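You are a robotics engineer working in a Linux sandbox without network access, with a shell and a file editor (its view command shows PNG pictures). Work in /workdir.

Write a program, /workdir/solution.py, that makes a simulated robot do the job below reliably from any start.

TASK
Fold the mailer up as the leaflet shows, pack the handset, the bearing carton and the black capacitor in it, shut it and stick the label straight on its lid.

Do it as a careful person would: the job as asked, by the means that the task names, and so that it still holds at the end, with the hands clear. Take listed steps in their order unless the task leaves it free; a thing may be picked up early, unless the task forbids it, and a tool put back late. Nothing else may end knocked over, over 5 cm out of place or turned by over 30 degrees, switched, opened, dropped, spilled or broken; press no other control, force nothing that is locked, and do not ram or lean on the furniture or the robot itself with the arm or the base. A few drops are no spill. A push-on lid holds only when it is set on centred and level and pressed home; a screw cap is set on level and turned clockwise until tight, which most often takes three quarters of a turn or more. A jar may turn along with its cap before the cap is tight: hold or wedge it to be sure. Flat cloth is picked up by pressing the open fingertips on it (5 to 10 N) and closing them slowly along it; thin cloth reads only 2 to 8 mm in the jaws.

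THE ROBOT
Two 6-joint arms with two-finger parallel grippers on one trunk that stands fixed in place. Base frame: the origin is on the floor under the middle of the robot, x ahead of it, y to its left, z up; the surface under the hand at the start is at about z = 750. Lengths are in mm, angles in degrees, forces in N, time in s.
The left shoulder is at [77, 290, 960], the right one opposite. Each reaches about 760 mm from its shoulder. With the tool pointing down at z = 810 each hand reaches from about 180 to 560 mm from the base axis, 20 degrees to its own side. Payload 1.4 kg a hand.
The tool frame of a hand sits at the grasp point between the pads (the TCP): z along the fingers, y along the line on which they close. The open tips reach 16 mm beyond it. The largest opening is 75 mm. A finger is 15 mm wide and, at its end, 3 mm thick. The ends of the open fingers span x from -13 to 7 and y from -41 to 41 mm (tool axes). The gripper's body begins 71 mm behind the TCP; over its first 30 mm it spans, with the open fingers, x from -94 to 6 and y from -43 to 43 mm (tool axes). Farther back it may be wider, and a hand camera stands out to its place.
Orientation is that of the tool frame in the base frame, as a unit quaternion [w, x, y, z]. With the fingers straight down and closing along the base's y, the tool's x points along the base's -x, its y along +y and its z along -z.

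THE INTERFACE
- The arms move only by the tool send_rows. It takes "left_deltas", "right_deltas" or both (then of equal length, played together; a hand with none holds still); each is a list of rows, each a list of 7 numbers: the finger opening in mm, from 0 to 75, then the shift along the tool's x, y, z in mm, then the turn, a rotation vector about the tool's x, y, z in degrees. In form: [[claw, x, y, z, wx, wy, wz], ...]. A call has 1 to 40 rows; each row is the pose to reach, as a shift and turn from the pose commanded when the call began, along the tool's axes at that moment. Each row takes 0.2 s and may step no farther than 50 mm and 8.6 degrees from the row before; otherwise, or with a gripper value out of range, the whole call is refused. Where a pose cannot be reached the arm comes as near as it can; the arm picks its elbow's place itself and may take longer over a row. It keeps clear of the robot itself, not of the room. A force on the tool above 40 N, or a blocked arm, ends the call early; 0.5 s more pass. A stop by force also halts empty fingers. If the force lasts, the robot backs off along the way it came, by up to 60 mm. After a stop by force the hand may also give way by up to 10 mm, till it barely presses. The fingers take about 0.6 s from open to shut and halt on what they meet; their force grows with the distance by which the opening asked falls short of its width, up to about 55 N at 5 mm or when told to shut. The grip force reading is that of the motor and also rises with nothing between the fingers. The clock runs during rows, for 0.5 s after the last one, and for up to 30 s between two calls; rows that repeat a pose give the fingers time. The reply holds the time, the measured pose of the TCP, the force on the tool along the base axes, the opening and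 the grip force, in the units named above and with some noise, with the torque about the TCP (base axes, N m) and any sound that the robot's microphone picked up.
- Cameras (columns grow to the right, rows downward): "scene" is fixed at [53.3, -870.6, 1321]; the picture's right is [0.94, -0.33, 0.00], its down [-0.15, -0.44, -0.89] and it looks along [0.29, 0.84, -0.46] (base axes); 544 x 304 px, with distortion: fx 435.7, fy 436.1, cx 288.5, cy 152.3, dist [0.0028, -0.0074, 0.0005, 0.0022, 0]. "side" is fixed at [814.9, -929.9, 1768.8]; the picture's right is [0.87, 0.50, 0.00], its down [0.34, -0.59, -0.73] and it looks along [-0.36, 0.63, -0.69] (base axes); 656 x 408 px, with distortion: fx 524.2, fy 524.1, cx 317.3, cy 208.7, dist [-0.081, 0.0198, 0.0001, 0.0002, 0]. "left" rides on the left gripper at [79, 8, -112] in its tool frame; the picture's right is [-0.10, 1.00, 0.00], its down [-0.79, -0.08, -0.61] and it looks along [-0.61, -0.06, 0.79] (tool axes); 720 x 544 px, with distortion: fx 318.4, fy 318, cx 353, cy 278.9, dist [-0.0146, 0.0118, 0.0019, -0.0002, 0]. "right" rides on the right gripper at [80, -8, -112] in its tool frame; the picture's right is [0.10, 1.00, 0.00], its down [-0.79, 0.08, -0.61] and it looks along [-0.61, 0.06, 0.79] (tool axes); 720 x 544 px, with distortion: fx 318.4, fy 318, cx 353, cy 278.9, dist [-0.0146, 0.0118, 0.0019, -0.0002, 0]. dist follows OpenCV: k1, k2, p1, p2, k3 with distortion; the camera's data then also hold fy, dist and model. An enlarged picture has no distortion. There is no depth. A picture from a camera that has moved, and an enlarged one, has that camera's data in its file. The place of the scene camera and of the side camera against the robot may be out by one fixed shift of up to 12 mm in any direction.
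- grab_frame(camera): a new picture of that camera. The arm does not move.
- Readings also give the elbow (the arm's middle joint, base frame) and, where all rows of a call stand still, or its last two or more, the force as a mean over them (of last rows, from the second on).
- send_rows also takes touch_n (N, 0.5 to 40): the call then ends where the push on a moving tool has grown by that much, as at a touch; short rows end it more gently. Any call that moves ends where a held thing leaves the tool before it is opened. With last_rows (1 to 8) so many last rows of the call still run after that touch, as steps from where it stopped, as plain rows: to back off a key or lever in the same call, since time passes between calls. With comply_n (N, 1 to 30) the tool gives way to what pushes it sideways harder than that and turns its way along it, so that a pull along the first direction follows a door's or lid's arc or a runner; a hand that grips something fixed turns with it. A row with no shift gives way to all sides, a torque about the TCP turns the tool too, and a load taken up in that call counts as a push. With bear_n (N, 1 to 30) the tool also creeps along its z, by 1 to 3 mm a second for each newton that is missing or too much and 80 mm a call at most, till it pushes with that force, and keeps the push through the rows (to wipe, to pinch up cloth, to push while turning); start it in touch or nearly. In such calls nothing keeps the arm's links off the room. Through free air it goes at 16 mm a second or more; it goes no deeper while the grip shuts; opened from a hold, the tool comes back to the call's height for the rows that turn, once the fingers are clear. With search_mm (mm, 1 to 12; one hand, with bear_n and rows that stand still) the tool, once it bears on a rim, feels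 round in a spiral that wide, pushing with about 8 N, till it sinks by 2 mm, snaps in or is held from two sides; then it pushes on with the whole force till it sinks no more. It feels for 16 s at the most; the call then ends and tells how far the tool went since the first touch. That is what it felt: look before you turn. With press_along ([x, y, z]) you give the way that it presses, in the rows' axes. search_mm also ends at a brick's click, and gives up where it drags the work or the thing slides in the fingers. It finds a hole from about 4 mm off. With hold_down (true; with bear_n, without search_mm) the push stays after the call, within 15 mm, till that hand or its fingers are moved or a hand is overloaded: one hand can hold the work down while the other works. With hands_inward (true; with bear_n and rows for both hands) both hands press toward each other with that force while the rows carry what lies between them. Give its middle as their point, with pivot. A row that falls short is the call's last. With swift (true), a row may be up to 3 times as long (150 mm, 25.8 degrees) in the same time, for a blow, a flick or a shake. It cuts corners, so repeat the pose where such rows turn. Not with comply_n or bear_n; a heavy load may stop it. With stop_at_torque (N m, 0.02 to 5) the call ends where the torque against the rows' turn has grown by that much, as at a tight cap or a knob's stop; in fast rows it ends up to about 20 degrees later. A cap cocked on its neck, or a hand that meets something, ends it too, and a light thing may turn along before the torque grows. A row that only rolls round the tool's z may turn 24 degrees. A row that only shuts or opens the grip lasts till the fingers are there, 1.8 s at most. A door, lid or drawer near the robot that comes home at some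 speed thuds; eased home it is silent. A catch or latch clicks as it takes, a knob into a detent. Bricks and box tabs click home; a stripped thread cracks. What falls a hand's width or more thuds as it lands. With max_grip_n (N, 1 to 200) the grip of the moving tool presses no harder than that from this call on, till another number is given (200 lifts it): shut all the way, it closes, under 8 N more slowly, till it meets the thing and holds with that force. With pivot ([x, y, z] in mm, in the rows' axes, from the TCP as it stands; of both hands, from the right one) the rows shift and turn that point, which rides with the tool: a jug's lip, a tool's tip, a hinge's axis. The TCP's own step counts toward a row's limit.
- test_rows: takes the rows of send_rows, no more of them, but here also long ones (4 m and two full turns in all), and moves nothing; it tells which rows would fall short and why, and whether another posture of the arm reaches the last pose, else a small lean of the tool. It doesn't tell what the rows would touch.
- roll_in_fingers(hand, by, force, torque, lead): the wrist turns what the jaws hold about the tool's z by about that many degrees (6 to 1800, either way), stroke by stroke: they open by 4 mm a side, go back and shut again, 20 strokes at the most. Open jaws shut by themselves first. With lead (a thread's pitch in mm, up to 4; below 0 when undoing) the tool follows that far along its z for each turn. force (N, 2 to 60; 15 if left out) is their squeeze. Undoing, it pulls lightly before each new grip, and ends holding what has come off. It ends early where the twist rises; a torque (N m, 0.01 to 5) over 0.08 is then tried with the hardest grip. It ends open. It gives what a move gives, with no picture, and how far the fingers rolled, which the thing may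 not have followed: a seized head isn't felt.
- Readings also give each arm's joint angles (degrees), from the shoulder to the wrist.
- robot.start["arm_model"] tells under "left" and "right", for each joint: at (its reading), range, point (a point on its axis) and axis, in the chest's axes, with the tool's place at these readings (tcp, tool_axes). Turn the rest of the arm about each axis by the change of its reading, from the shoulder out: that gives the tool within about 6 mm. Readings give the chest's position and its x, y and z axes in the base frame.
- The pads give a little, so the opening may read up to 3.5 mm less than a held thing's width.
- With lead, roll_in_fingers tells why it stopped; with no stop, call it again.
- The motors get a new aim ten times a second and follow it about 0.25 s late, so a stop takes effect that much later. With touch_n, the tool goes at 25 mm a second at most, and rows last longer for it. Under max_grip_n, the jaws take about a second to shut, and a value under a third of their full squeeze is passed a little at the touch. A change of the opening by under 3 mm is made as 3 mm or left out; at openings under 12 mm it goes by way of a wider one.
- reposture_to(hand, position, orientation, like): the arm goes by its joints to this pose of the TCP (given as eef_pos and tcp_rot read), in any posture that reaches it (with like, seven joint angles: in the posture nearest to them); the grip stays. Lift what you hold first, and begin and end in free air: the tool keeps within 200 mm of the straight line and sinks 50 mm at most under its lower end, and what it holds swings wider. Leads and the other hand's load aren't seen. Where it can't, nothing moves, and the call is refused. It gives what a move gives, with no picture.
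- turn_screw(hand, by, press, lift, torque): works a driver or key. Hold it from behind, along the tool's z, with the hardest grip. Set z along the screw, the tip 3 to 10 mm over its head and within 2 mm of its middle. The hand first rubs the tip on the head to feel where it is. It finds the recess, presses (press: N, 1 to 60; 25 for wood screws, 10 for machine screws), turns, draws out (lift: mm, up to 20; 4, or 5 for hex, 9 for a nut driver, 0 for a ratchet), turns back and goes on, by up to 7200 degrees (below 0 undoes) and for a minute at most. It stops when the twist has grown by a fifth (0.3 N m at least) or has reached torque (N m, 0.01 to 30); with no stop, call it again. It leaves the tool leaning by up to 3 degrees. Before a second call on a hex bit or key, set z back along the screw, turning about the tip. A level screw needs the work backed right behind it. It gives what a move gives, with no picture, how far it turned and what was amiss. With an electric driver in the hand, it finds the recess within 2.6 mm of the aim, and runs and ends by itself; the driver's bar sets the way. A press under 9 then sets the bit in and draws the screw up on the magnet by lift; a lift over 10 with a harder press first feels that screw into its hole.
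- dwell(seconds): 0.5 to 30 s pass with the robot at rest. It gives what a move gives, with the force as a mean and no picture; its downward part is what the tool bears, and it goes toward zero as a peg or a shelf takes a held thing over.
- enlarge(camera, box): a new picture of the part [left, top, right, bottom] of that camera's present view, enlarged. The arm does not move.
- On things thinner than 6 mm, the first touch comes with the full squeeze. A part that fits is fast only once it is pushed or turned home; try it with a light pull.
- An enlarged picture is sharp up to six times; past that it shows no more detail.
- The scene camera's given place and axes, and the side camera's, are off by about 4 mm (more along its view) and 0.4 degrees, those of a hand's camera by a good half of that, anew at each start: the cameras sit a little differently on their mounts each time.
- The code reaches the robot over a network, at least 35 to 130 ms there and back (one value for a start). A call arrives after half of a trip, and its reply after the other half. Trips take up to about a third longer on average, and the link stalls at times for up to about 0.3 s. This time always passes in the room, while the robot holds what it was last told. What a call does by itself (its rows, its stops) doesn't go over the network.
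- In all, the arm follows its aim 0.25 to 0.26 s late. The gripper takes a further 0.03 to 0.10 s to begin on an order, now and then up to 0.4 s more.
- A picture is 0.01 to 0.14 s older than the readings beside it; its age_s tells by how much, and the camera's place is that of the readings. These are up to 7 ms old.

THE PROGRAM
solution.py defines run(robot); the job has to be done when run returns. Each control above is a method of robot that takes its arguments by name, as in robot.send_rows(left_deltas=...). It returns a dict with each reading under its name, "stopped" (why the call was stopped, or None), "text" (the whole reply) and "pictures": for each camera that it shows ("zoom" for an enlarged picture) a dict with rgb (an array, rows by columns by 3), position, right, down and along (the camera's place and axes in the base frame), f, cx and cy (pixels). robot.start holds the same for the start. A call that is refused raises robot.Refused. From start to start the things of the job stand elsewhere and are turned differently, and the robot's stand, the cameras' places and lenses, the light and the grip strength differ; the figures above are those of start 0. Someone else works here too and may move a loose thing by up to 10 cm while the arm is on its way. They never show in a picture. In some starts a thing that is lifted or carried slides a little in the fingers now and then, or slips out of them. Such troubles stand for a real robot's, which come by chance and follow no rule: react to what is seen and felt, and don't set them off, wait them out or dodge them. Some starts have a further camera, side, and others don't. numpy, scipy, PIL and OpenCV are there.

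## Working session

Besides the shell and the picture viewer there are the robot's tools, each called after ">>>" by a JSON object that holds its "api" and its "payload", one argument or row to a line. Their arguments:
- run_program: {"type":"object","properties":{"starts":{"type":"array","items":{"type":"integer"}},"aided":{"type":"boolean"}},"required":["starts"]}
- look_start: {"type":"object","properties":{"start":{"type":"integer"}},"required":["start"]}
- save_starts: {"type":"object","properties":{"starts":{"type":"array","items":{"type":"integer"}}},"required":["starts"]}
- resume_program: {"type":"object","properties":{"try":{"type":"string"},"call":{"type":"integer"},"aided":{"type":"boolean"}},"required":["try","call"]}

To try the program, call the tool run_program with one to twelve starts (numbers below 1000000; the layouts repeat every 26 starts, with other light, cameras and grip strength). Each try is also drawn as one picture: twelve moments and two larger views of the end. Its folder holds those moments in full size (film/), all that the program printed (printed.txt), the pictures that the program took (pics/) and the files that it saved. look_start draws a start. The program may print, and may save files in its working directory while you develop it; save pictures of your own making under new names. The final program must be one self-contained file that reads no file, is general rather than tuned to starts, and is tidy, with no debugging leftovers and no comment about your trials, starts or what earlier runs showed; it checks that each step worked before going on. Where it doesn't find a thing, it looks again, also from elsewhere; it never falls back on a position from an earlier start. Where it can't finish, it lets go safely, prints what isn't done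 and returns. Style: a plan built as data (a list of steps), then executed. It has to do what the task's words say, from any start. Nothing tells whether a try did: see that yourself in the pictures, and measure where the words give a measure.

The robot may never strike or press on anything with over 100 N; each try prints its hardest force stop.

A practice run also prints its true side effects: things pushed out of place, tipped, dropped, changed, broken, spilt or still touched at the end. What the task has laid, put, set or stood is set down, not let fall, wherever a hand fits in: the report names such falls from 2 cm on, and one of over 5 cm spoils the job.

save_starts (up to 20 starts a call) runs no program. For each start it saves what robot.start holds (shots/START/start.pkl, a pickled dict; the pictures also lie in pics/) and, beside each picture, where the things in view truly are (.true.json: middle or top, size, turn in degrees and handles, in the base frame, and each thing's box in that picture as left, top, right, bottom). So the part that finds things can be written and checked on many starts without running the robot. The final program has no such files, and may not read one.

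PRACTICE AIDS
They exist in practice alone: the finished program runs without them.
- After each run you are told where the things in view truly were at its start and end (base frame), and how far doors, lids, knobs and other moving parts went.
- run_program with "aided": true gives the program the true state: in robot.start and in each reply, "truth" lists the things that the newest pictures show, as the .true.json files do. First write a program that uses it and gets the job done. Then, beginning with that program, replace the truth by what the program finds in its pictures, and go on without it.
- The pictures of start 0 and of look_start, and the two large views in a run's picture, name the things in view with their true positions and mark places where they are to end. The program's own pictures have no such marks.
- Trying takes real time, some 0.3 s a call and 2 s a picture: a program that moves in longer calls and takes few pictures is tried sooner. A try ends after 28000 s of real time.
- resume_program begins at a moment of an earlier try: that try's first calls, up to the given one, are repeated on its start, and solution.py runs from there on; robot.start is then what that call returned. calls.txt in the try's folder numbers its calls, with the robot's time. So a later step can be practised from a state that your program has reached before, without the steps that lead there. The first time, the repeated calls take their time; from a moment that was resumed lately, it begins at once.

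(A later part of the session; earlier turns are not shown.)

```bash
cd /workdir; cat sol/82_pack.py sol/90_plan.py
```

```text
# ---------------------------------------------------------------------------- packing

# Where an item is set down in the box, and the y to which it is then slid: by the walls the open hand has no room.
PLACES = {'bearing carton': (-5, -14, -46), 'black capacitor': (-4, 17, 49), 'handset': (1, 5, 5)}
ITEM_GRIP = 11
OVER_WALL, OVER_ITEMS = 85, 32
UNDER_LID = (30, 36)      # the leans with which the hand clears the upright lid


def footprint(name, T):
    length, width, _ = ITEMS[name][0]
    return apply(T, block_cloud((-length / 2, length / 2), (-width / 2, width / 2), (0, 0), 8))


def plan_transfer(cell, name, start, place, lift, leans=range(-30, 41, 6)):
    """The left hand's poses above and at an item's start, and above and at its place."""
    (length, width, _), _ = ITEMS[name]
    turns = [pose(rotation=rz(angle)) for angle in range(0, 360, 90 if length == width else 180)]
    grips = list(product(leans, (0, -length / 8, length / 8)))
    options = [(start @ turn_ @ grip, place @ pose(rotation=rz(flip)) @ grip)
               for lean, shift in grips for grip in [standing((shift, 0, 4), aim(0, lean, 0))]
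               for turn_, flip in product(turns, (0, 180))]
    penalties = np.repeat([abs(lean) / 20 + abs(shift) / 4 for lean, shift in grips], len(options) // len(grips))
    return cell.choose('left', options, lambda option, k: raised(option[k // 2], lift * (1 - k % 2)),
                       [cell.obstacles('left', without=(name,))] * 4, [width + 30, width + 30, width, width + 4], penalties=penalties)


def find_again(cell, name):
    """Look for an item from where the hand is, and else from above its surroundings."""
    views = [cell.view('left')]
    if not (track_item(cell, name, views) or spot_item(cell, name, views)):
        spots = cell.items[name][:2, 3] + [(0, 0), (60, 80), (0, -100), (-60, 100), (100, 0)]
        if not any(track_item(cell, name, views[-1:]) or spot_item(cell, name, views) for views in views_from_above(cell, 'left', spots)):
            raise Trouble(f'the {name} is not to be seen')


def set_down(cell, T):
    cell.glide('left', [raised(T, 24)])
    cell.settle('left')
    cell.glide('left', [raised(T, -3)], speed=30, wait=0.2)
    if cell.miss('left')[2] < -12:
        raise Trouble('the item does not get down to its place')


def home_in(cell, name, place, lift):
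    """Bring the open hand close over an item, looking at it on the way; gives the poses of its transfer."""
    for _ in range(5):
        start = cell.items[name]
        poses = plan_transfer(cell, name, start, place, lift)
        follow = lambda T: cell.items[name] @ inv(start) @ T
        for height in (OVER_WALL, OVER_ITEMS):
            cell.travel('left', raised(follow(poses[1]), height), ITEMS[name][0][1] + 26)
            find_again(cell, name)
            if max(gap(start, cell.items[name])) > 12:
                break
        else:
            return *map(follow, poses[:2]), *poses[2:]
    raise Trouble(f'the {name} does not stay where it is seen')


def transfer(cell, name, place, lift):
    """Pick an item up and set it down in a place."""
    arm, size = cell.arms['left'], ITEMS[name][0]
    park(cell, 'right')
    poses = home_in(cell, name, place, lift)
    cell.travel('left', raised(poses[1], OVER_ITEMS))
    cell.glide('left', [raised(poses[1], 3)])
    cell.settle('left')
    cell.glide('left', [poses[1]])
    if abs(cell.grip('left', 0, ITEM_GRIP, 1.6) - size[1] + 1) > 4:
        raise Trouble(f'the {name} is not in the fingers')
    snap(cell, 'gripped', ('left',)); tipinfo(cell, 'left')
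    arm.carries(solid_of(size, cell.items[name]))
    try:
        cell.glide('left', [raised(poses[1], OVER_ITEMS)], ZERO, 100)
        (cell.approach if lift == OVER_WALL else cell.travel)('left', poses[2], speed=140, without=(name,))
        cell.settle('left', 2, 1)
        set_down(cell, poses[3])
        cell.items[name] = place
    except Trouble:
        if arm.width > size[1] - 6:
            cell.travel('left', raised(poses[1], OVER_ITEMS), speed=140, without=(name,))
            set_down(cell, poses[1])
        raise
    finally:
        arm.load = ()
    snap(cell, 'set down', ('left',)); tipinfo(cell, 'left')
    cell.grip('left', size[1] + 6)
    cell.glide('left', [raised(poses[3], OVER_WALL)], ZERO, 90)


def set_aside(cell, name, beside=NOTHING):
    """Take an item to a free place on the board, where it lies well for packing."""
    things = cKDTree(np.vstack([cell.obstacles('left', without=(name, 'other hand')), beside])[:, :2])
    places = [pose((x, y, BOARD_Z), rz(yaw)) for x, y, yaw in product(range(260, 561, 15), range(100, 501, 15), range(0, 180, 30))]

    def cost(T):
        points = footprint(name, T)[:, :2]
        room = min(things.query(points)[0].min(), 15 + min(points[:, 0].min() - cell.edge, cell.end - points[:, 1].max()), 38)
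        return abs(T[:2, 3] - (410, 300)).sum() / 20 + abs(yaw_of(T) - 90) / 10 - room if room > 20 else np.inf

    for place in sorted((T for T in places if cost(T) < np.inf), key=cost)[:60]:
        if possible(plan_transfer, cell, name, place, place, OVER_WALL, UNDER_LID[1:]) \
                and possible(plan_transfer, cell, name, cell.items[name], place, OVER_ITEMS):
            transfer(cell, name, place, OVER_ITEMS)
            cell.grip('left', ITEMS[name][0][1] + 26)
            return find_again(cell, name)
    raise Trouble(f'there is no free place for the {name}')


def work_area(cell):
    """Where the blank is to be tipped and folded, and where the open lid would hinder the hand from picking."""
    floor = cell.mailer.floor
    if not ready_to_tip(cell, floor):
        floor = lying(cell.edge + 97, floor[1, 3], -11)
    x, y, _ = packing_place(cell)
    floors = (floor, drawn_in(cell) @ pose((12, 6, 0)) @ floor, lying(*work_place(cell)))
    return np.vstack([Mailer(T).cloud() for T in floors] + [block_cloud((x - 30, x + 160), (y, y + 195), (BOARD_Z, BOARD_Z), 12)])


def in_the_way(cell):
    area = cKDTree(work_area(cell)[:, :2])
    return [name for name, T in cell.items.items() if area.query(footprint(name, T)[:, :2])[0].min() < 15]


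def clear_space(cell):
    for name in in_the_way(cell):
        set_aside(cell, name, work_area(cell))


def in_box_frame(cell, name):
    return apply(inv(cell.mailer.floor), footprint(name, cell.items[name]))[:, :2]


def packed(cell, name):
    """Whether an item was last seen on the box's floor, clear of where the lid's flaps go in."""
    return (abs(in_box_frame(cell, name)).max(0) < (60, 79)).all()


def still_to_slide(cell, name):
    _, first, last = PLACES[name]
    return np.sign(last - first) * (last - in_box_frame(cell, name)[:, 1].mean()) > 5


def look_into_box(cell, name):
    middle = cell.mailer.point('floor', 0, 0, CARD / 2)
    cell.travel('left', cell.vantage('left', middle, 260, heading=cell.mailer.yaw(), lean=10), 75)
    views = [cell.view('left')]
    floor = partial(covers, cell.mailer.floor, (112, 160), margin=0)
    if not (track_item(cell, name, views) or spot_item(cell, name, views, floor, middle[2])):
        find_again(cell, name)
        raise Trouble(f'the {name} is not in the box')
    print('   seen', apply(inv(cell.mailer.floor), cell.items[name][:3, 3]))


def put_in(cell, name):
    """Set an item down in the box; one that lies awkwardly is first turned on the board."""
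    if not packed(cell, name):
        place = cell.mailer.floor @ pose((*PLACES[name][:2], CARD / 2))
        if not possible(plan_transfer, cell, name, cell.items[name], place, OVER_WALL):
            set_aside(cell, name)
        transfer(cell, name, place, OVER_WALL)
        look_into_box(cell, name)


def slide_over(cell, name):
    """Push an item toward its side wall with the shut fingertips."""
    goal = PLACES[name][2]
    s = np.sign(goal)
    for _ in range(3):
        points = in_box_frame(cell, name)
        (x, y), side = points.mean(0), s * (s * points[:, 1]).min()
        if not still_to_slide(cell, name):
            return
        tips = [cell.mailer.point('floor', x + 3, at_y, 5) for at_y in (side - 13 * s, side + goal - y - 4 * s)]
        rotations = [aim(cell.mailer.yaw(), lean, 0) for lean in range(18, 43, 6)]
        above, beside, pushed = cell.choose('left', rotations, lambda R, k: raised(standing(tips[k // 2], R), OVER_WALL * (k == 0)),
                                            [cell.obstacles('left', without=(name,))] * 3)
        cell.travel('left', above, 0)
        cell.glide('left', [raised(beside, 22)])
        cell.settle('left', 2, 1)
        cell.glide('left', [beside, pushed], speed=40)
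        cell.settle('left', 2, 1)
        cell.glide('left', [beside, above], ZERO, 90)
        cell.items[name] = pose((goal - y) * cell.mailer.floor[:3, 1]) @ cell.items[name]
        look_into_box(cell, name)
# ---------------------------------------------------------------------------- the plan

Stage = namedtuple('Stage', 'job done creases steps')      # creases: those that a mishap in this stage may leave anywhere


def bent(*limits):
    """The check that creases, each followed by its least angle, are folded."""
    return lambda cell: all(cell.mailer.angles[crease] > least for crease, least in zip(limits[::2], limits[1::2]))


def side_stages(side, place):
    holder, back_ear, front_ear = OTHER[side], f'{side} back ear', f'{side} front ear'
    return [Stage(f'fold the {side} ears in', bent(back_ear, UPRIGHT, front_ear, UPRIGHT), ['back', back_ear, front_ear],
                  [(hold_box, holder), (shift_box, holder, place), (square_back_wall, side), (fold_back_ear, side),
                   (fold_front_ear, side)]),
            Stage(f'roll the {side} wall over its ears', lambda cell: rolled_in(cell, side),
                  ['back', f'{side} outer', f'{side} top', f'{side} inner'],
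                  [(hold_box, holder), (square_back_wall, side), (roll_side, side)])]


def packing_stage(name):
    return Stage(f'pack the {name}', lambda cell: packed(cell, name) and not still_to_slide(cell, name), [],
                 [(park, 'right'), (put_in, name), (slide_over, name)])


PLAN = [
    Stage('find the mailer, the items and the label', lambda cell: cell.label is not None, None,
          [(find_mailer,), (calibrate_arms,), (survey,)]),
    Stage('clear the space', lambda cell: not in_the_way(cell), [], [(clear_space,)]),
    Stage('lift the lid off the board', bent('back', 15), ['front', 'back', 'left wing'],
          [(slide_to_edge,), (clear_space,), (tip_blank,), (take_wing,), (bend_front_wall,), (carry_blank,), (bend_back_wall,)]),
    Stage('fold the back wall up', bent('back', UPRIGHT), ['back', 'lid', 'left wing'], [(retake_wing,), (raise_back_wall,)]),
    Stage('fold the front wall up', bent('front', UPRIGHT), ['front'], [(raise_front_wall,)]),
    *side_stages('left', work_place),
    Stage('let the box go', lambda cell: not cell.pinches('right'), [], [(release_box, 'right')]),
    *side_stages('right', place_off_feeder),
    Stage('draw the box to where it is packed', lambda cell: off_place(place_of(cell.mailer), packing_place(cell)) < 60, [],
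          [(hold_box, 'left'), (shift_box, 'left', packing_place), (release_box, 'left')]),
    *map(packing_stage, PLACES),
    Stage('fold the tuck and the right wing in', bent('tuck', FLAPS['tuck'][2], 'right wing', FLAPS['right wing'][2]),
          ['lid', 'tuck', 'right wing'],
          [(look_at_box,), (hold_lid, 'left', 'left wing'), (fold_flap, 'right', 'tuck'), (fold_flap, 'right', 'right wing'),
           (release_lid, 'left')]),
    Stage('fold the left wing in', bent('left wing', FLAPS['left wing'][2]), ['lid', 'tuck', 'left wing'],
          [(hold_lid, 'right', 'tuck'), (fold_flap, 'left', 'left wing'), (release_lid, 'right')]),
    Stage('shut the lid', bent('lid', SHUT - 4), ['lid', 'tuck'], [(shut_lid,), (press_lid,)]),
    Stage('peel the label off its feeder', lambda cell: cell.label_grip is not None, [], [(peel_label,)]),
    Stage('stick the label on the lid', lambda cell: cell.labelled, [], [(lay_label,), (stick_label,), (smooth_label,)]),
    Stage('leave the lid shut', bent('lid', SHUT - 4), ['lid'], [(shut_lid,), (press_lid,)]),
]


# ---------------------------------------------------------------------------- carrying it out

ATTEMPTS = 5


def free_hand(cell, hand):
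    """Stop pressing, let go and draw back."""
    arm = cell.arms[hand]
    insist(cell, hand, arm.tool(), ZERO, 60)
    if arm.tip()[2] < BOARD_Z + 15:
        with suppress(Trouble):
            insist(cell, hand, raised(arm.target(), 9), ZERO, 40)
    if arm.tip()[2] < BOARD_Z + 100 or cell.pinches(hand) or cell.touches(hand, 40):
        cell.grip(hand, min(75, arm.width + 14))
        for distance in (70, 35):
            with suppress(Trouble):
                return insist(cell, hand, backed(arm.target(), distance), ZERO, 60)


def recover(cell, creases):
    """After a mishap: free the hands, the working one first, but for one that holds the label; see how the mailer lies now."""
    hands = [hand for hand in (cell.working, OTHER[cell.working]) if hand == 'left' or cell.label_grip is None]
    for hand in hands:
        free_hand(cell, hand)
    if creases is None:
        return
    cell.mailer = cell.mailer.level()
    for height in (30, 110):
        with suppress(Trouble):
            for hand in hands:
                watch(cell, hand, height)
            cell.look(hands, dict.fromkeys(creases, 22), (30, 30, 0.3, 0.2, 0.2, 12))
            return cell.look(hands, dict.fromkeys(creases, 5))
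    raise Trouble('the mailer is not to be seen')


def perform(cell, action, *arguments):
    action(cell, *arguments)


def carry_out(cell, stage):
    """Take a stage's steps and check its result; after a mishap, look again and try anew."""
    for _ in range(ATTEMPTS):
        try:
            for step in stage.steps:
                perform(cell, *step)
            if stage.done(cell):
                return True
            raise Trouble('the result is not as it should be')
        except (Trouble, cell.robot.Refused) as trouble:
            print(f'Trying to {stage.job}: {trouble}')
        with suppress(Trouble, cell.robot.Refused):
            recover(cell, stage.creases)
            if stage.done(cell):
                return True
    return False


def run(robot):
    cell = Cell(robot)
    for number, stage in enumerate(PLAN):
        if not carry_out(cell, stage):
            print('Not done: ' + '; '.join(later.job for later in PLAN[number:]) + '.')
            break
    else:
        print('The mailer is folded, packed, shut and labelled.')
    for hand, action in product(HANDS, (free_hand, park)):
        with suppress(Trouble, robot.Refused):
            action(cell, hand)
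```

```bash
cd /workdir; cat dev/e62.py; python3 dev/e62.py runs/115_start428 86 290
```

```text
exec(open('/workdir/dev/lib.py').read())
import os
d=glob.glob('runs/%s*'%sys.argv[1])[0]; a,b=int(sys.argv[2]),int(sys.argv[3])
num=lambda f:int(os.path.basename(f).split('_')[0])
fs=[f for f in sorted(glob.glob(d+'/pics/*.png'),key=num) if a<=num(f)<=b]
print([os.path.basename(f)[:-4] for f in fs])
sheet([label_im(cv2.resize(cv2.imread(f),(400,300),interpolation=cv2.INTER_AREA),os.path.basename(f)[:-4]) for f in fs][:20],5,300)Traceback (most recent call last):
  File "/workdir/dev/e62.py", line 3, in <module>
    d=glob.glob('runs/%s*'%sys.argv[1])[0]; a,b=int(sys.argv[2]),int(sys.argv[3])
      ~~~~~~~~~~~~~~~~~~~~~~~~~~~~~~~~~^^^
IndexError: list index out of range
```

View /workdir/dev/m.png

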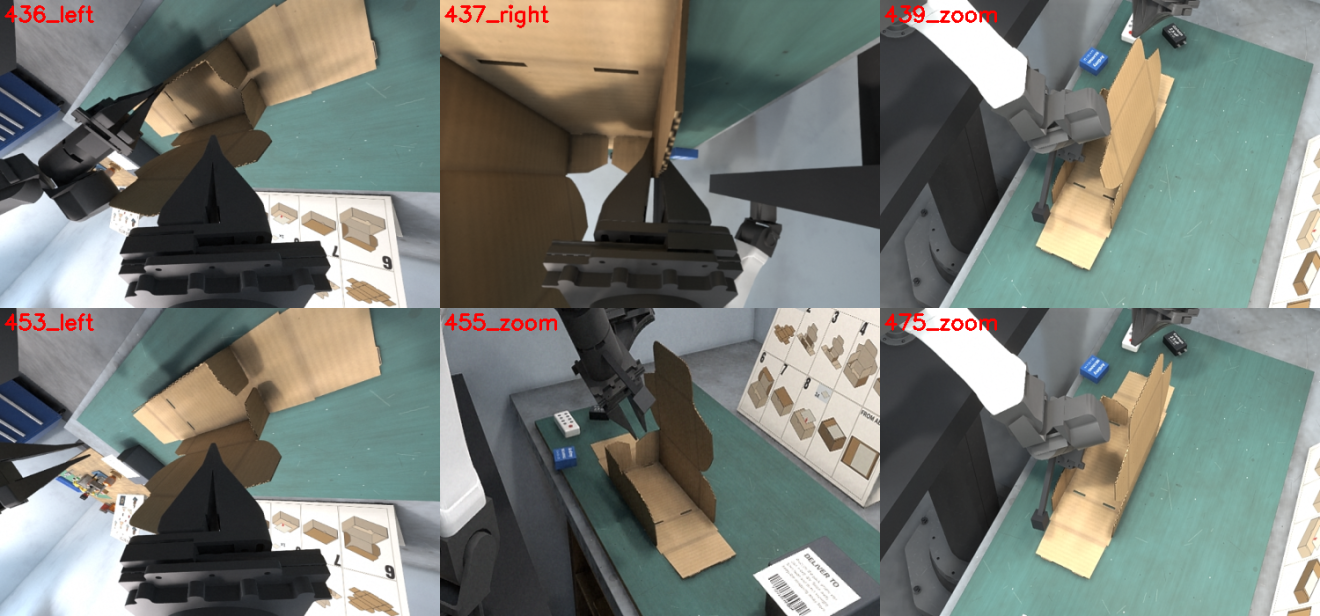

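```bash
cd /workdir; python3 dev/e62.py 115_start428 86 290
```

```text
['086_left', '090_left', '118_left', '124_left', '127_left', '164_left', '170_left', '171_zoom', '172_zoom', '200_right', '201_zoom', '202_zoom', '208_left', '209_zoom', '210_zoom', '237_right', '238_zoom', '239_zoom', '245_left', '250_left', '253_left', '282_left', '288_left']
```

View /workdir/dev/m.png

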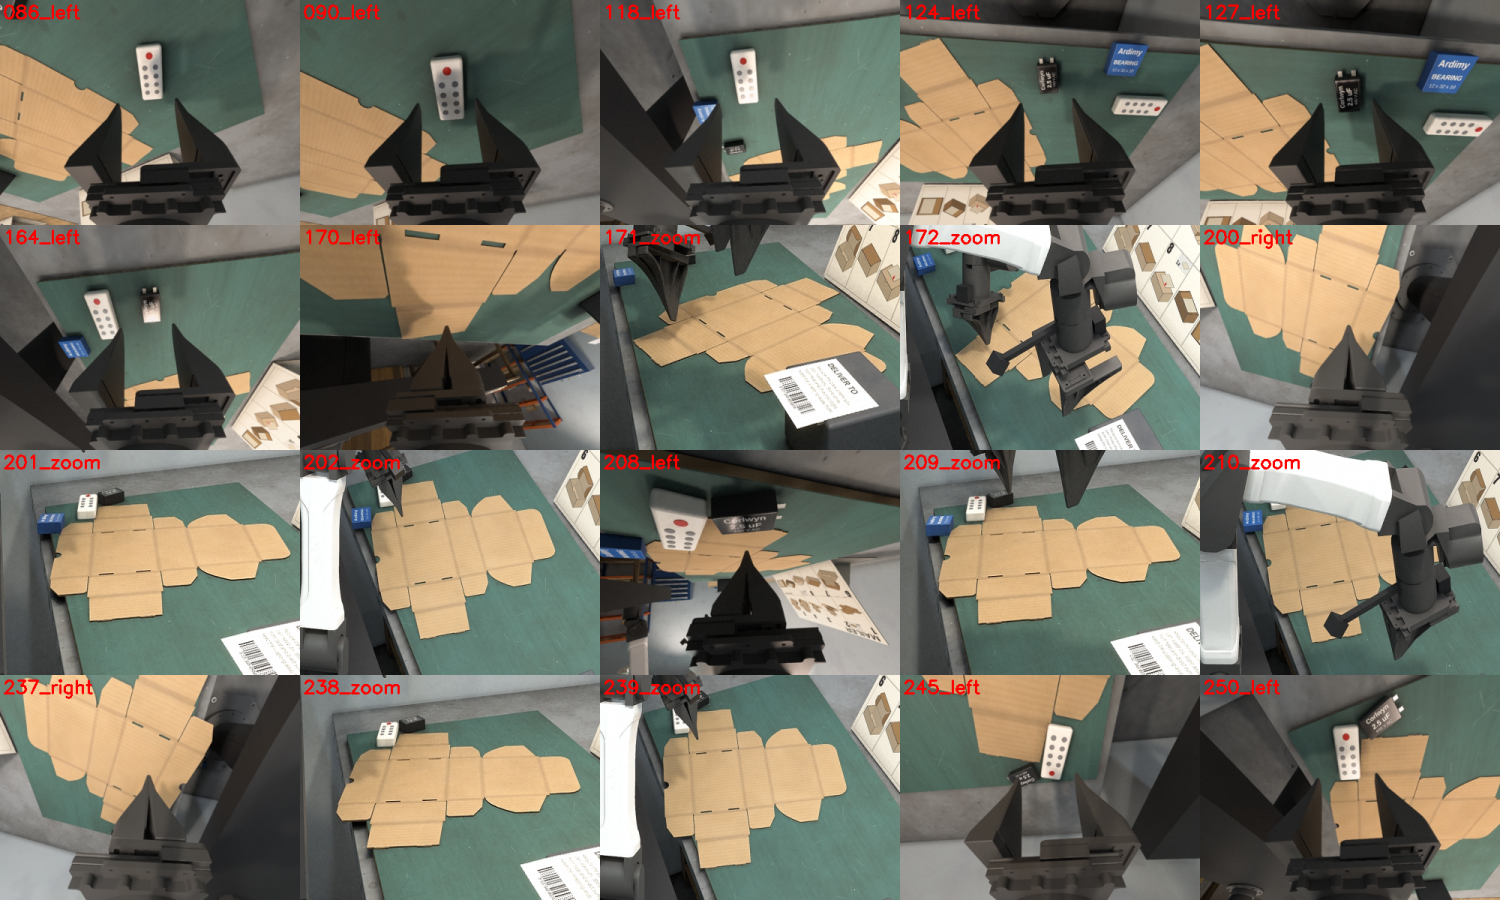

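>>> {"api": "save_starts", "payload": {
  "starts": [428,423]
}}

```text
shots/428: start.pkl, pics/000_scene.true.json, pics/000_right.true.json, pics/000_left.true.json, pics/000_side.true.json
shots/423: start.pkl, pics/000_scene.true.json, pics/000_right.true.json, pics/000_left.true.json, pics/000_side.true.json
```

```bash
cd /workdir; cat dev/lib.py; cat mk.py; ls dev | head -150 | tr '\n' ' '; ls runs/114_start414 | tr '\n' ' ' | cut -c1-1500
```

```text
import glob,pickle,json,sys,time
for f in sorted(glob.glob('/workdir/sol/*.py')): exec(compile(open(f).read(),f,'exec'))
np.set_printoptions(precision=2,suppress=True,linewidth=200)
def things(s):
    T={}
    for f in glob.glob(f'/workdir/shots/{s}/pics/*.true.json'):
        for t in json.load(open(f))['things']: T[t['name']]=t
    return T
def start(s): return pickle.load(open(f'/workdir/shots/{s}/start.pkl','rb'))
def rpose(r,h):
    w,x,y,z=r[h+'_tcp_rot']; return pose(r[h+'_eef_pos'],Rotation.from_quat([x,y,z,w]).as_matrix())
def overlay(v,m,path=None):
    im=(v.rgb[:,:,::-1]*(0.6+0.4*v.clear[...,None])).clip(0,255).astype(np.uint8).copy()
    pts,px,n,pan,bk=expected_edges(v,m)
    for u,b in zip(px,bk): cv2.circle(im,(int(round(u[0]*4)),int(round(u[1]*4))),4,(255,0,0) if b else (0,0,255),-1,8,2)
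    if path: cv2.imwrite(path,im)
    return im
exec(open('/workdir/dev/harness.py').read().split('def run(robot)')[0].replace('Cell.view=spy_view',''))
np.set_printoptions(precision=1,suppress=True,linewidth=200)
def rundir(r): return sorted(glob.glob('/workdir/runs/%s*'%r),key=len)[0]
def load_cell(r,k):
    c=Cell.__new__(Cell); restore(c,pickle.load(open(rundir(r)+'/ck%02d.pkl'%k,'rb'))['state']); return c
def load_view(r,n):
    d=pickle.load(open(rundir(r)+'/v%04d.pkl'%n,'rb')); v=View(d['pic'],d['camera'],(1,.2) if d['name'] in HANDS else (1,.08))
    v.clear=np.unpackbits(d['clear'])[:v.clear.size].reshape(v.clear.shape); c=Cell.__new__(Cell); restore(c,d['state']); v.name=d['name']; v.raw=d['pic']['rgb']
    class R: truth=d['truth']
    c.robot=R; return v,c
def view_numbers(r): return sorted(int(f[-8:-4]) for f in glob.glob(rundir(r)+'/v*.pkl'))
def sheet(ims,cols,W,path='/workdir/dev/m.png'):
    ims=[cv2.resize(i,(W,int(i.shape[0]*W/i.shape[1])),interpolation=cv2.INTER_AREA) for i in ims]; rows=[]
    for i in range(0,len(ims),cols):
        r=ims[i:i+cols]; H=max(a.shape[0] for a in r)
        rows.append(np.hstack([np.pad(a,((0,H-a.shape[0]),(0,0),(0,0))) for a in r]+[np.zeros((H,W,3),np.uint8)]*(cols-len(r))))
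    cv2.imwrite(path,np.vstack(rows))
def label_im(im,t):
    im=np.ascontiguousarray(im); cv2.putText(im,t,(4,24),0,.8,(0,0,255),2); return im
"""mk.py [final] [stop=K] [from=RUNDIR:K] [extra.py ...] -> solution.py"""
import sys,glob,pickle,re
a=sys.argv[1:]; out='\n\n'.join(open(f).read() for f in sorted(glob.glob('/workdir/sol/*.py')))
if 'final' in a:
    out=''.join(l for l in out.splitlines(True) if not re.match(r"\s+(snap\(|tipinfo\(|report\(|print\('   )",l))
else:
    o=dict(x.split('=') for x in a if '=' in x); R=None
    if 'from' in o:
        r,k=o['from'].split(':'); R=(r,int(k)); f='/workdir/runs/%s/ck%02d.pkl'%R
        print('resume try',r,'call',pickle.load(open(f,'rb'))['n'])
    out+=open('/workdir/dev/harness.py').read()+'\nRESUME=%r\nSTOP=%s\nTRIES=%s\n'%(R,o.get('stop'),o.get('tries',2))
    for x in a:
        if x.endswith('.py'): out+=open(x).read()
compile(out,'s','exec'); open('/workdir/solution.py','w').write(out)
A.txt B.txt arm0.py close_0.pkl close_1.pkl close_2.pkl col.py d0.txt d1.txt dry.py dry2.py dryA.txt dryB.txt dry_a.txt dry_rest.txt dryall.sh e1.py e11.py e12.py e13.py e14.py e15.py e16.py e17.py e18.py e19.py e2.py e20.py e21.py e22.py e23.py e24.py e25.py e26.py e38.py e39.py e40.py e41.py e42.py e43.py e44.py e45.py e46.py e47.py e48.py e49.py e50.py e51.py e52.py e53.py e54.py e55.py e56.py e57.py e58.py e59.py e60.py e61.py e62.py e63.py e64.py e65.py ed.py f1.py f10.py f11.py f12.py f13.py f14.py f2.py f3.py f4.py f5.py f6.py f7.py f8.py f9.py ff.py g1.py g2.py g3.py g4.py g5.py g6.py g7.py g8.py geo.py h1.py h2.py h3.py h4.py h5.py h6.py harness.py items.pkl kin1.py kin2.py kin3.py lg.py lg.sh lib.py looks.pkl m.png m1.png m2.png mont.py n.png noside.py pnp.py pr.py pr10.py pr2.py pr3.py pr4.py pr5.py pr6.py pr9.py probe.pkl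 probe.py probe2.py probe3.py probe4.py probe5.py q.pkl rect.py s10.py s11.py s2.py s4.py s5.py s6.py s6b.py s7.py s8.py s9.py shots.py solution_dev_093.txt sph.pkl sph0.pkl sph1.pkl sph9.pkl st stiff.py summ.py t1.py t2.py t3.py t4.py t5.py t6.py calls.txt ck00.pkl ck01.pkl ck02.pkl ck03.pkl ck04.pkl ck05.pkl ck06.pkl ck07.pkl ck08.pkl ck09.pkl ck10.pkl ck11.pkl ck12.pkl ck13.pkl ck14.pkl ck15.pkl ck16.pkl ck17.pkl ck18.pkl ck19.pkl ck20.pkl ck21.pkl ck22.pkl ck23.pkl ck24.pkl ck25.pkl ck26.pkl ck27.pkl ck28.pkl ck29.pkl ck30.pkl ck31.pkl ck32.pkl ck33.pkl ck34.pkl ck35.pkl ck36.pkl ck37.pkl ck38.pkl ck39.pkl ck40.pkl ck41.pkl ck42.pkl ck43.pkl ck44.pkl ck45.pkl ck46.pkl ck47.pkl ck48.pkl ck49.pkl ck50.pkl ck51.pkl ck52.pkl ck53.pkl ck54.pkl ck55.pkl ck56.pkl ck57.pkl ck58.pkl detail.txt film film.png log.pkl pics printed.txt solution.py v0007.pkl v0010.pkl v0013.pkl v0018.pkl v0021.pkl v0024.pkl v0027.pkl v0032.pkl v0035.pkl v0038.pkl v0041.pkl v0044.pkl v0047.pkl v0050.pkl v0053.pkl v0054.pkl v0057.pkl v0060.pkl v0065.pkl v0068.pkl v0075.pkl v0076.pkl v0077.pkl v0102.pkl v0103.pkl v0104.pkl v0111.pkl v0112.pkl v0113.pkl v0124.pkl v0125.pkl v0126.pkl v0160.pkl v0161.pkl v0162.pkl v0174.pkl v0181.pkl v0184.pkl v0189.pkl v0190.pkl v0193.pkl v0194.pkl v0195.pkl v0205.pkl v0206.pkl v0207.pkl v0208.pkl v0212.pkl v0213.pkl v0214.pkl v0244.pkl v0245.pkl v0246.pkl v0247.pkl v0252.pkl v0253.pkl v0254.pkl v0255.pkl v0258.pkl v0259.pkl v0260.pkl v0267.pkl v0268.pkl v0269.pkl v0270.pkl v0281.pkl v0282.pkl v0283.pkl v0284.pkl v0312.pkl v0313.pkl v0314.pkl v0315.pkl v0343.pkl v0344.pkl v0345.pkl v0346.pkl v0354.pkl v0355.pkl v0360.pkl v0361.pkl v0362.pkl v0363.pkl v0373.pkl v0374.pkl v0375.pkl v0376.pkl v0407.pkl v0410.pkl v0419.p
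```

```bash
cd /workdir; cat sol/70_skills.py; cat sol/30_mailer.py
```

```text
# ---------------------------------------------------------------------------- what a hand can do

FINGER_ENDS = corners((-7.6, 5), (-3, 3), (16,))
PINCH_FORCE = 25
PIN_FORCE = 16
SET_SHARE = 0.59      # so much of a fold stays in the card
SWEEP_LEANS = (15, 30, 45, 57)
CREASE_STIFFNESS = {'front': 5.6, 'back': 5.6, 'lid': 6.0, 'tuck': 2.8, 'wing': 3.0, 'ear': 0.7}    # N mm per degree


def possible(plan, *args):
    """Whether a way to do something can be planned."""
    with suppress(Trouble):
        return bool(plan(*args))


def first_way(plan, options):
    """The plan for the first of these options that has one."""
    for option in options[:-1]:
        with suppress(Trouble):
            return plan(option)
    return plan(options[-1])


def nearer_first(point):
    return sorted(HANDS, key=lambda hand: -SIGN[hand] * (point[1] + 20))


def leaning(cell, leans, step=30):
    """All ways to hold the tool at these leans, square to the mailer."""
    return [aim(cell.mailer.yaw() + heading, lean, spin) for lean in leans for heading in (range(0, 360, step) if lean else (0,))
            for spin in range(0, 360, step)]


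def swivel_costs(rotations, most=35):
    rotations = np.array(rotations)
    apart = np.degrees(np.arccos(((np.einsum('aij,bij->ab', rotations, rotations) - 1) / 2).clip(-1, 1)))
    return np.where(apart <= most, 0.2 * apart, np.inf)


def standing(point, rotation, normal=UP):
    """The pose in which the shut fingertips just touch a surface at a point."""
    T = at(point, rotation)
    return pose(-normal * ((apply(T, FINGER_ENDS) - point) @ normal).min()) @ T


def backed(T, distance):
    return T @ pose((0, 0, -distance))


def raised(T, height):
    return pose(height * UP) @ T


def swept_by(cell, hand, poses, opening=0):
    """Points on a hand in all of these poses."""
    arm = cell.arms[hand]
    return thinned(np.vstack([arm.cloud(arm.readings_for(T), opening) for T in poses]))


def watch(cell, hand, height=30):
    """Stand back to the hand's own side, its camera on the mailer."""
    target = cell.mailer.point('floor', 10, 30 * SIGN[hand], height)
    cell.travel(hand, cell.vantage(hand, target, 310, heading=cell.mailer.yaw() - 60 * SIGN[hand], lean=36 + height / 5))


def come_down(cell, hand, T, force, height=25, most=5):
    """Set the shut fingertips down at a pose and press with a force."""
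    cell.approach(hand, raised(T, height), 0)
    cell.glide(hand, [raised(T, 4)])
    cell.settle(hand, 2, 1)
    cell.glide(hand, [T, T], [ZERO, -force * UP], 40, wait=0.2)
    if cell.miss(hand)[2] > most + 0.3 * force:
        raise Trouble(f'the {hand} hand finds nothing to press on')


def lift_off(cell, hand, height=25):
    T = cell.arms[hand].target()
    cell.glide(hand, [T, raised(T, height)], ZERO, 70)


def pin_pose(cell, hand, points, states=(), leans=(0, 15, 30, 42), toward=UP, without=(), beside=NOTHING):
    """How to press on one of these points, clear of the states to come; the wrist would lie toward a direction."""
    later = thinned(np.vstack([beside] + [cell.obstacles(hand, state, without) for state in (cell.mailer, *states)]))
    options = list(product(points, leaning(cell, leans, 15)))
    place = lambda option, k: raised(standing(*option), 25 * k)
    penalties = np.array([20 * (1 - unit(R @ WRIST) @ unit(toward)) for _, R in options])
    penalties += np.repeat(range(len(points)), len(options) // len(points))
    return cell.choose(hand, options, place, [later, cell.obstacles(hand, without=without)], penalties=penalties,
                       forces=None if 'other hand' in without else ZERO)[0]


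def pinch_poses(cell, hand, panel, spot, states, headings, bends=None, flips=(1, -1), opening=0, without=(), through=()):
    """How to hold a panel by its faces at a spot in each state; the jaws may turn it to any of the bends.

    With an opening, two poses come first: before and around the panel as it is now.
    through names further panels that lie between the fingers.
    """
    options = list(product(headings, flips, bends or [cell.mailer.angles[panel]]))
    grips = [pose((*spot, 0), rz(heading) @ [[0, 0, 1], [flip, 0, 0], [0, flip, 0]]) for heading, flip, _ in options]
    first = 2 * (opening > 0)
    states = [states[0]] * first + list(states)
    scenes = [cell.obstacles(hand, state, without + (panel, *through) * (k >= first)) for k, state in enumerate(states)]
    place = lambda i, k: backed(states[k].folded({panel: options[i][2]}).poses[panel] @ grips[i], 45 * (k < first - 1))
    change = [[0.2 * abs(a[2] - b[2]) if a[:2] == b[:2] and abs(a[2] - b[2]) < 21 else np.inf for a in options] for b in options]
    return cell.choose(hand, range(len(options)), place, scenes, [opening] * first + [5] * (len(states) - first),
                       np.array(change), np.array([abs(bend - cell.mailer.angles[panel]) / 20 for _, _, bend in options]))


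def squeeze(cell, hand, force=PINCH_FORCE):
    cell.grip(hand, 0, force, 1.2)
    if not cell.pinches(hand):
        raise Trouble(f'the {hand} fingers miss the card')


def pinch(cell, hand, grip, opening=30):
    cell.approach(hand, backed(grip, 45), opening)
    cell.glide(hand, [grip])
    cell.settle(hand, 2, 1)
    squeeze(cell, hand)


def holding(cell, hand, panel, measured=False):
    """Gives, for a state of the mailer, the pose of the hand that holds this panel."""
    arm = cell.arms[hand]
    grip = inv(cell.mailer.poses[panel]) @ (arm.tool() if measured else arm.target())
    return lambda state: state.poses[panel] @ grip


def let_go(cell, hand, opening=30, distance=45):
    cell.grip(hand, opening)
    cell.glide(hand, [backed(cell.arms[hand].target(), distance)], ZERO, 90)


def push_through(cell, hand, poses, forces, speed=60, most=10):
    """Follow poses against the expected forces; what the fingertips fall short of one adds to the push."""
    extra = 0.0
    for k, (T, force) in enumerate(zip(poses, forces)):
        way, last = unit(force), k == len(poses) - 1
        for _ in range(2 + last):
            cell.glide(hand, [T], force + extra * way, speed)
            extra = np.clip(extra + 0.9 * cell.push_force(hand, way), -np.linalg.norm(force), most)
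            if abs(cell.miss(hand) @ way) < (2 if last else 6):
                break
        if np.linalg.norm(cell.miss(hand)) > HELD_UP:
            raise Trouble(f'the {hand} hand is held up by something')


def insist(cell, hand, T, force, speed, **options):
    """Go on to a pose though what is between the fingers gives way."""
    for _ in range(5):
        with suppress(Slip):
            return cell.glide(hand, [T], force, speed, **options)
    raise Trouble(f'the {hand} hand does not get on')


def sprung_back(angle):
    """Where a crease comes to rest after it was held at an angle."""
    return max(0.0, min(SET_SHARE * angle, angle - 24))


def overfold(angle):
    return angle / SET_SHARE


@lru_cache(maxsize=None)
def finger_cloud():
    """Points along the edges of the shut fingers."""
    edges = [(x, s * thick, 16 - height) for height, width, thick in FINGER for x in (5, 5 - width) for s in (1, -1)]
    return np.vstack([spaced(a, b, 4) for a, b in zip(edges, edges[4:])])


def behind(mailer, panel, spot, rotation):
    """The shut fingers, their tips under a spot, just touching a panel's outer face; the tips' gap; the lever of the touch."""
    frame, (_, point, axis, outline) = mailer.poses[panel], PANELS[panel]
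    T = at(mailer.point(panel, *spot), rotation)
    fingers = apply(inv(frame) @ T, finger_cloud())
    fingers = fingers[inside(outline, fingers)]
    depth = fingers[:, 2].max()
    touch = fingers[fingers[:, 2] > depth - 1].mean(0) * (1, 1, 0)
    return pose(-(depth + CARD / 2) * frame[:3, 2]) @ T, depth, np.linalg.norm(np.cross(touch - point, axis))


def sweep_poses(cell, hand, panel, spot, states, forces, rotations=None, ending=None, beside=NOTHING):
    """How to come in behind a panel and push it through the states, at one spot or at one for each.

    Two poses of approach come first.
    """
    rotations = rotations or leaning(cell, SWEEP_LEANS)
    spots = np.broadcast_to(spot, (len(states), 2))[[0, 0, *range(len(states))]]
    states = [states[0], states[0], *states]
    scenes = [np.vstack([cell.obstacles(hand, state, (panel,) * (k > 1)), beside]) for k, state in enumerate(states)]
    touches = [[behind(state, panel, spot, R) for R in rotations] for state, spot in zip(states[2:], spots[2:])]
    touches = touches[:1] * 2 + touches
    depths, levers = np.array([[touch[1:] for touch in row] for row in touches]).transpose(2, 0, 1)

    def place(i, k):
        T = touches[k][i][0]
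        height = lambda T: apply(T, FINGER_ENDS)[:, 2].min() - BOARD_Z
        if k > 1:
            return T if height(T) > 4 else None
        T = pose(-8 * states[k].poses[panel][:3, 2]) @ T
        return backed(raised(T, max(0, 3 - height(T))), 40 * (k == 0))

    wanted = np.array([[0.85 * lever_of(panel, spot)] for spot in spots])
    penalties = np.where(depths < 32, depths / 2 + (wanted - levers).clip(0, None) ** 2 / 8, np.inf)
    if ending is not None:
        penalties[-1] += swivel_costs([ending, *rotations])[0, 1:]
    return cell.choose(hand, range(len(rotations)), place, scenes, change=swivel_costs(rotations), penalties=penalties,
                       forces=[ZERO, ZERO, *forces], steady=3)


def stages(mailer, crease, end, step=20):
    """The states on the way to a crease's angle."""
    return [mailer.folded({crease: angle}) for angle in spaced(mailer.angles[crease], end, step)]


def crease_moment(crease, angle, rest):
    """The moment in N mm that holds a crease at an angle, if it would rest at another."""
    return CREASE_STIFFNESS[crease.split()[-1]] * (angle - max(rest, sprung_back(angle)))


def lever_of(panel, spot):
    _, point, axis, _ = PANELS[panel]
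    return np.linalg.norm(np.cross((*spot, 0) - point, axis))


def push_forces(states, panel, spot):
    """The forces with which a fingertip pushes a panel; it lifts as little as its friction allows."""
    forces = []
    for state in states:
        normal = state.poses[panel][:3, 2]
        way = unit(normal * (1, 1, 0.4 if normal[2] > 0 else 1))
        moment = crease_moment(panel, state.angles[panel], states[0].angles[panel])
        forces.append(way / (way @ normal) * moment / lever_of(panel, spot))
    return np.array(forces)


def sweep(cell, hand, panel, track, end, rest, **manner):
    """Push a panel over to an angle, hold it there and let it spring back to about its rest.

    On the way the fingertips slide along a track of spots on the panel; they return at its last one.
    """
    states = stages(cell.mailer, panel, end)
    angles = [state.angles[panel] for state in states]
    spots = np.array([np.interp(angles, np.linspace(0, end, len(track)), along) for along in zip(*track)]).T
    forces = push_forces(states, panel, spots[-1])
    poses = sweep_poses(cell, hand, panel, spots, states, forces, **manner)
    cell.travel(hand, poses[0], 0)
    cell.glide(hand, poses[1:3])
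    push_through(cell, hand, poses[3:], forces[1:], most=2.5 + np.linalg.norm(forces[-1]))
    cell.mailer = states[-1]
    snap(cell, 'pushed', ()); tipinfo(cell, hand)
    cell.wait(4)
    before = states[0].folded({panel: states[0].angles[panel] - 12})
    back = [pose(state.point(panel, *spots[-1]) - state.point(panel, *there)) @ T
            for T, state, there in zip(poses[1:], [before, *states], [spots[0], *spots]) if state.angles[panel] > rest - 38][::-1]
    cell.glide(hand, back[1:] + [backed(back[-1], 40)], ZERO, 90)
    cell.mailer = cell.mailer.folded({panel: rest})


def fold_over(cell, hand, panel, track, wanted, least, doubts, height=30, **manner):
    """Fold a panel over, harder each time, till it is seen to stay beyond the least angle; the other hand holds the mailer.

    doubts names other creases that may move.
    """
    for more in (0, 6, 12, None):
        if cell.mailer.angles[panel] > least:
            return
        if 'back' in lineage(panel) and cell.mailer.angles['back'] < UPRIGHT - 8:
            raise Trouble('the back wall has sunk')
        if more is not None:
            sweep(cell, hand, panel, track, overfold(wanted) + more, wanted, **manner)
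            watch(cell, hand, height)
            cell.look(HANDS, doubts | {panel: 14}, HELD_DOWN)
            report(cell, 'swept')
    raise Trouble(f'the {panel} does not stay folded')
# ---------------------------------------------------------------------------- the mailer's build

BOARD_Z = 762.0
CARD = 1.6
SIDES = {'left': 1, 'right': -1}


def mirrored(points):
    return [(x, -y) for x, y in points[::-1]]


def build_panels():
    """The flat blank, x toward the lid: name -> (parent, point on the crease, fold axis, outline)."""
    notch = [(-118 + 10.5 * np.sin(a), -10.5 * np.cos(a)) for a in np.linspace(0, np.pi, 7)]
    corner = [(263 + 22 * np.sin(a), 51 + 22 * np.cos(a)) for a in np.linspace(0, np.pi / 2, 5)]
    ear = [(58, 83.3), (58.2, 131), (62.1, 135), (101, 135), (114.8, 110.6), (116.4, 83.3)]
    wing = [(121, 77.5), (121.7, 86.4), (125.6, 96), (131.3, 104.1), (139, 111.8), (152.5, 121.8),
            (166.7, 130.8), (204.8, 130.8), (223.3, 77.5)]
    panels = {
        'floor': (None, (0, 0), (0, 0), [(-56, -86), (-56, 86), (56, 86), (56, -86)]),
        'front': ('floor', (-56, 0), (0, 1), [(-56, 83.3), (-56, -83.3), (-118, -83.3)] + notch + [(-118, 83.3)]),
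        'back': ('floor', (56, 0), (0, -1), [(56, -83.3), (56, 83.3), (118, 83.3), (118, -83.3)]),
        'lid': ('back', (118, 0), (0, -1), [(118, -77.5), (118, 77.5), (228.3, 77.5), (228.3, -77.5)]),
        'tuck': ('lid', (228.3, 0), (0, -1), [(228.3, -73), (228.3, 73)] + corner + mirrored(corner)),
    }
    for side, s in SIDES.items():
        for name, parent, crease, outline in (
                ('front ear', 'front', 83.3, [(-x, y) for x, y in ear[::-1]]),
                ('back ear', 'back', 83.3, ear),
                ('outer', 'floor', 86, [(-57, 86), (-57, 147.6), (57, 147.6), (57, 86)]),
                ('top', side + ' outer', 147.8, [(-53.7, 147.8), (-53.7, 152.6), (53.7, 152.6), (53.7, 147.8)]),
                ('inner', side + ' top', 152.6, [(-53.7, 152.6), (-51, 212.6), (51, 212.6), (53.7, 152.6)]),
                ('wing', 'lid', 77.5, wing)):
            panels[f'{side} {name}'] = (parent, (0, s * crease), (s, 0), outline if s > 0 else mirrored(outline))
    return {name: (parent, np.array([*point, 0.0]), np.array([*axis, 0.0]), np.array(outline, float))
            for name, (parent, point, axis, outline) in panels.items()}


PANELS = build_panels()
OUTLINES = {name: np.c_[panel[3], np.zeros(len(panel[3]))] for name, panel in PANELS.items()}
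CREASES = [name for name in PANELS if name != 'floor']


def lineage(name):
    """The creases between the floor and a panel."""
    return [] if name == 'floor' else lineage(PANELS[name][0]) + [name]


@lru_cache(maxsize=None)
def panel_edges(name):
    """Points along a panel's outline and the outward direction at each."""
    outline = PANELS[name][3]
    points, outward = [], []
    for a, b in zip(outline, np.roll(outline, -1, 0)):
        count = int(np.linalg.norm(b - a) / 5)
        if count:
            normal = unit((a[1] - b[1], b[0] - a[0]))
            if inside(outline, ((a + b) / 2 + 0.3 * normal)[None])[0]:
                normal = -normal
            points += [(*(a + (b - a) * (k + 0.5) / count), 0) for k in range(count)]
            outward += [(*normal, 0)] * count
    return np.array(points), np.array(outward)


@lru_cache(maxsize=None)
def panel_cloud(name):
    outline = PANELS[name][3]
    low, high = outline.min(0), outline.max(0)
    grid = corners(np.arange(low[0] + 6, high[0], 11), np.arange(low[1] + 6, high[1], 11), (0,)).reshape(-1, 3)
    return np.vstack([OUTLINES[name], panel_edges(name)[0], grid[inside(outline, grid)]])


class Mailer:
    """Where the mailer's floor is and how far each crease is folded."""

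    def __init__(self, floor, angles=None):
        self.floor = floor
        self.angles = {name: 0.0 for name in CREASES} | (angles or {})
        self.poses = {'floor': floor}
        for name in CREASES:
            parent, point, axis, _ = PANELS[name]
            self.poses[name] = self.poses[parent] @ about(point, turn(axis * self.angles[name]))

    def folded(self, angles):
        return Mailer(self.floor, self.angles | angles)

    def moved(self, motion):
        return Mailer(motion @ self.floor, self.angles)

    def level(self):
        return Mailer(lying(*self.floor[:2, 3], self.yaw()), self.angles)

    def point(self, panel, x, y, z=0.0):
        """A point given in the coordinates of the flat blank; z is on the inner face."""
        return apply(self.poses[panel], (x, y, z))

    def hinge(self, name):
        _, point, axis, _ = PANELS[name]
        return apply(self.poses[name], point), self.poses[name][:3, :3] @ axis

    def yaw(self):
        return yaw_of(self.floor)

    def cloud(self, without=()):
        clouds = [apply(T, panel_cloud(name)) for name, T in self.poses.items() if name not in without]
        return np.vstack([NOTHING] + clouds)

    def hits(self, eye, points):
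        """How far along each sight line, as a share of the way to its point, each panel is met."""
        shares = np.full((len(PANELS), len(points)), np.inf)
        for k, (name, T) in enumerate(self.poses.items()):
            start, ends = apply(inv(T), eye), apply(inv(T), points)
            share = start[2] / (start[2] - ends[:, 2] + 1e-9)
            met = inside(PANELS[name][3], start + share[:, None] * (ends - start)) & (share > 0)
            shares[k, met] = share[met]
        return shares


def lying(x, y, yaw):
    return pose((x, y, BOARD_Z + CARD / 2), rz(yaw))
```

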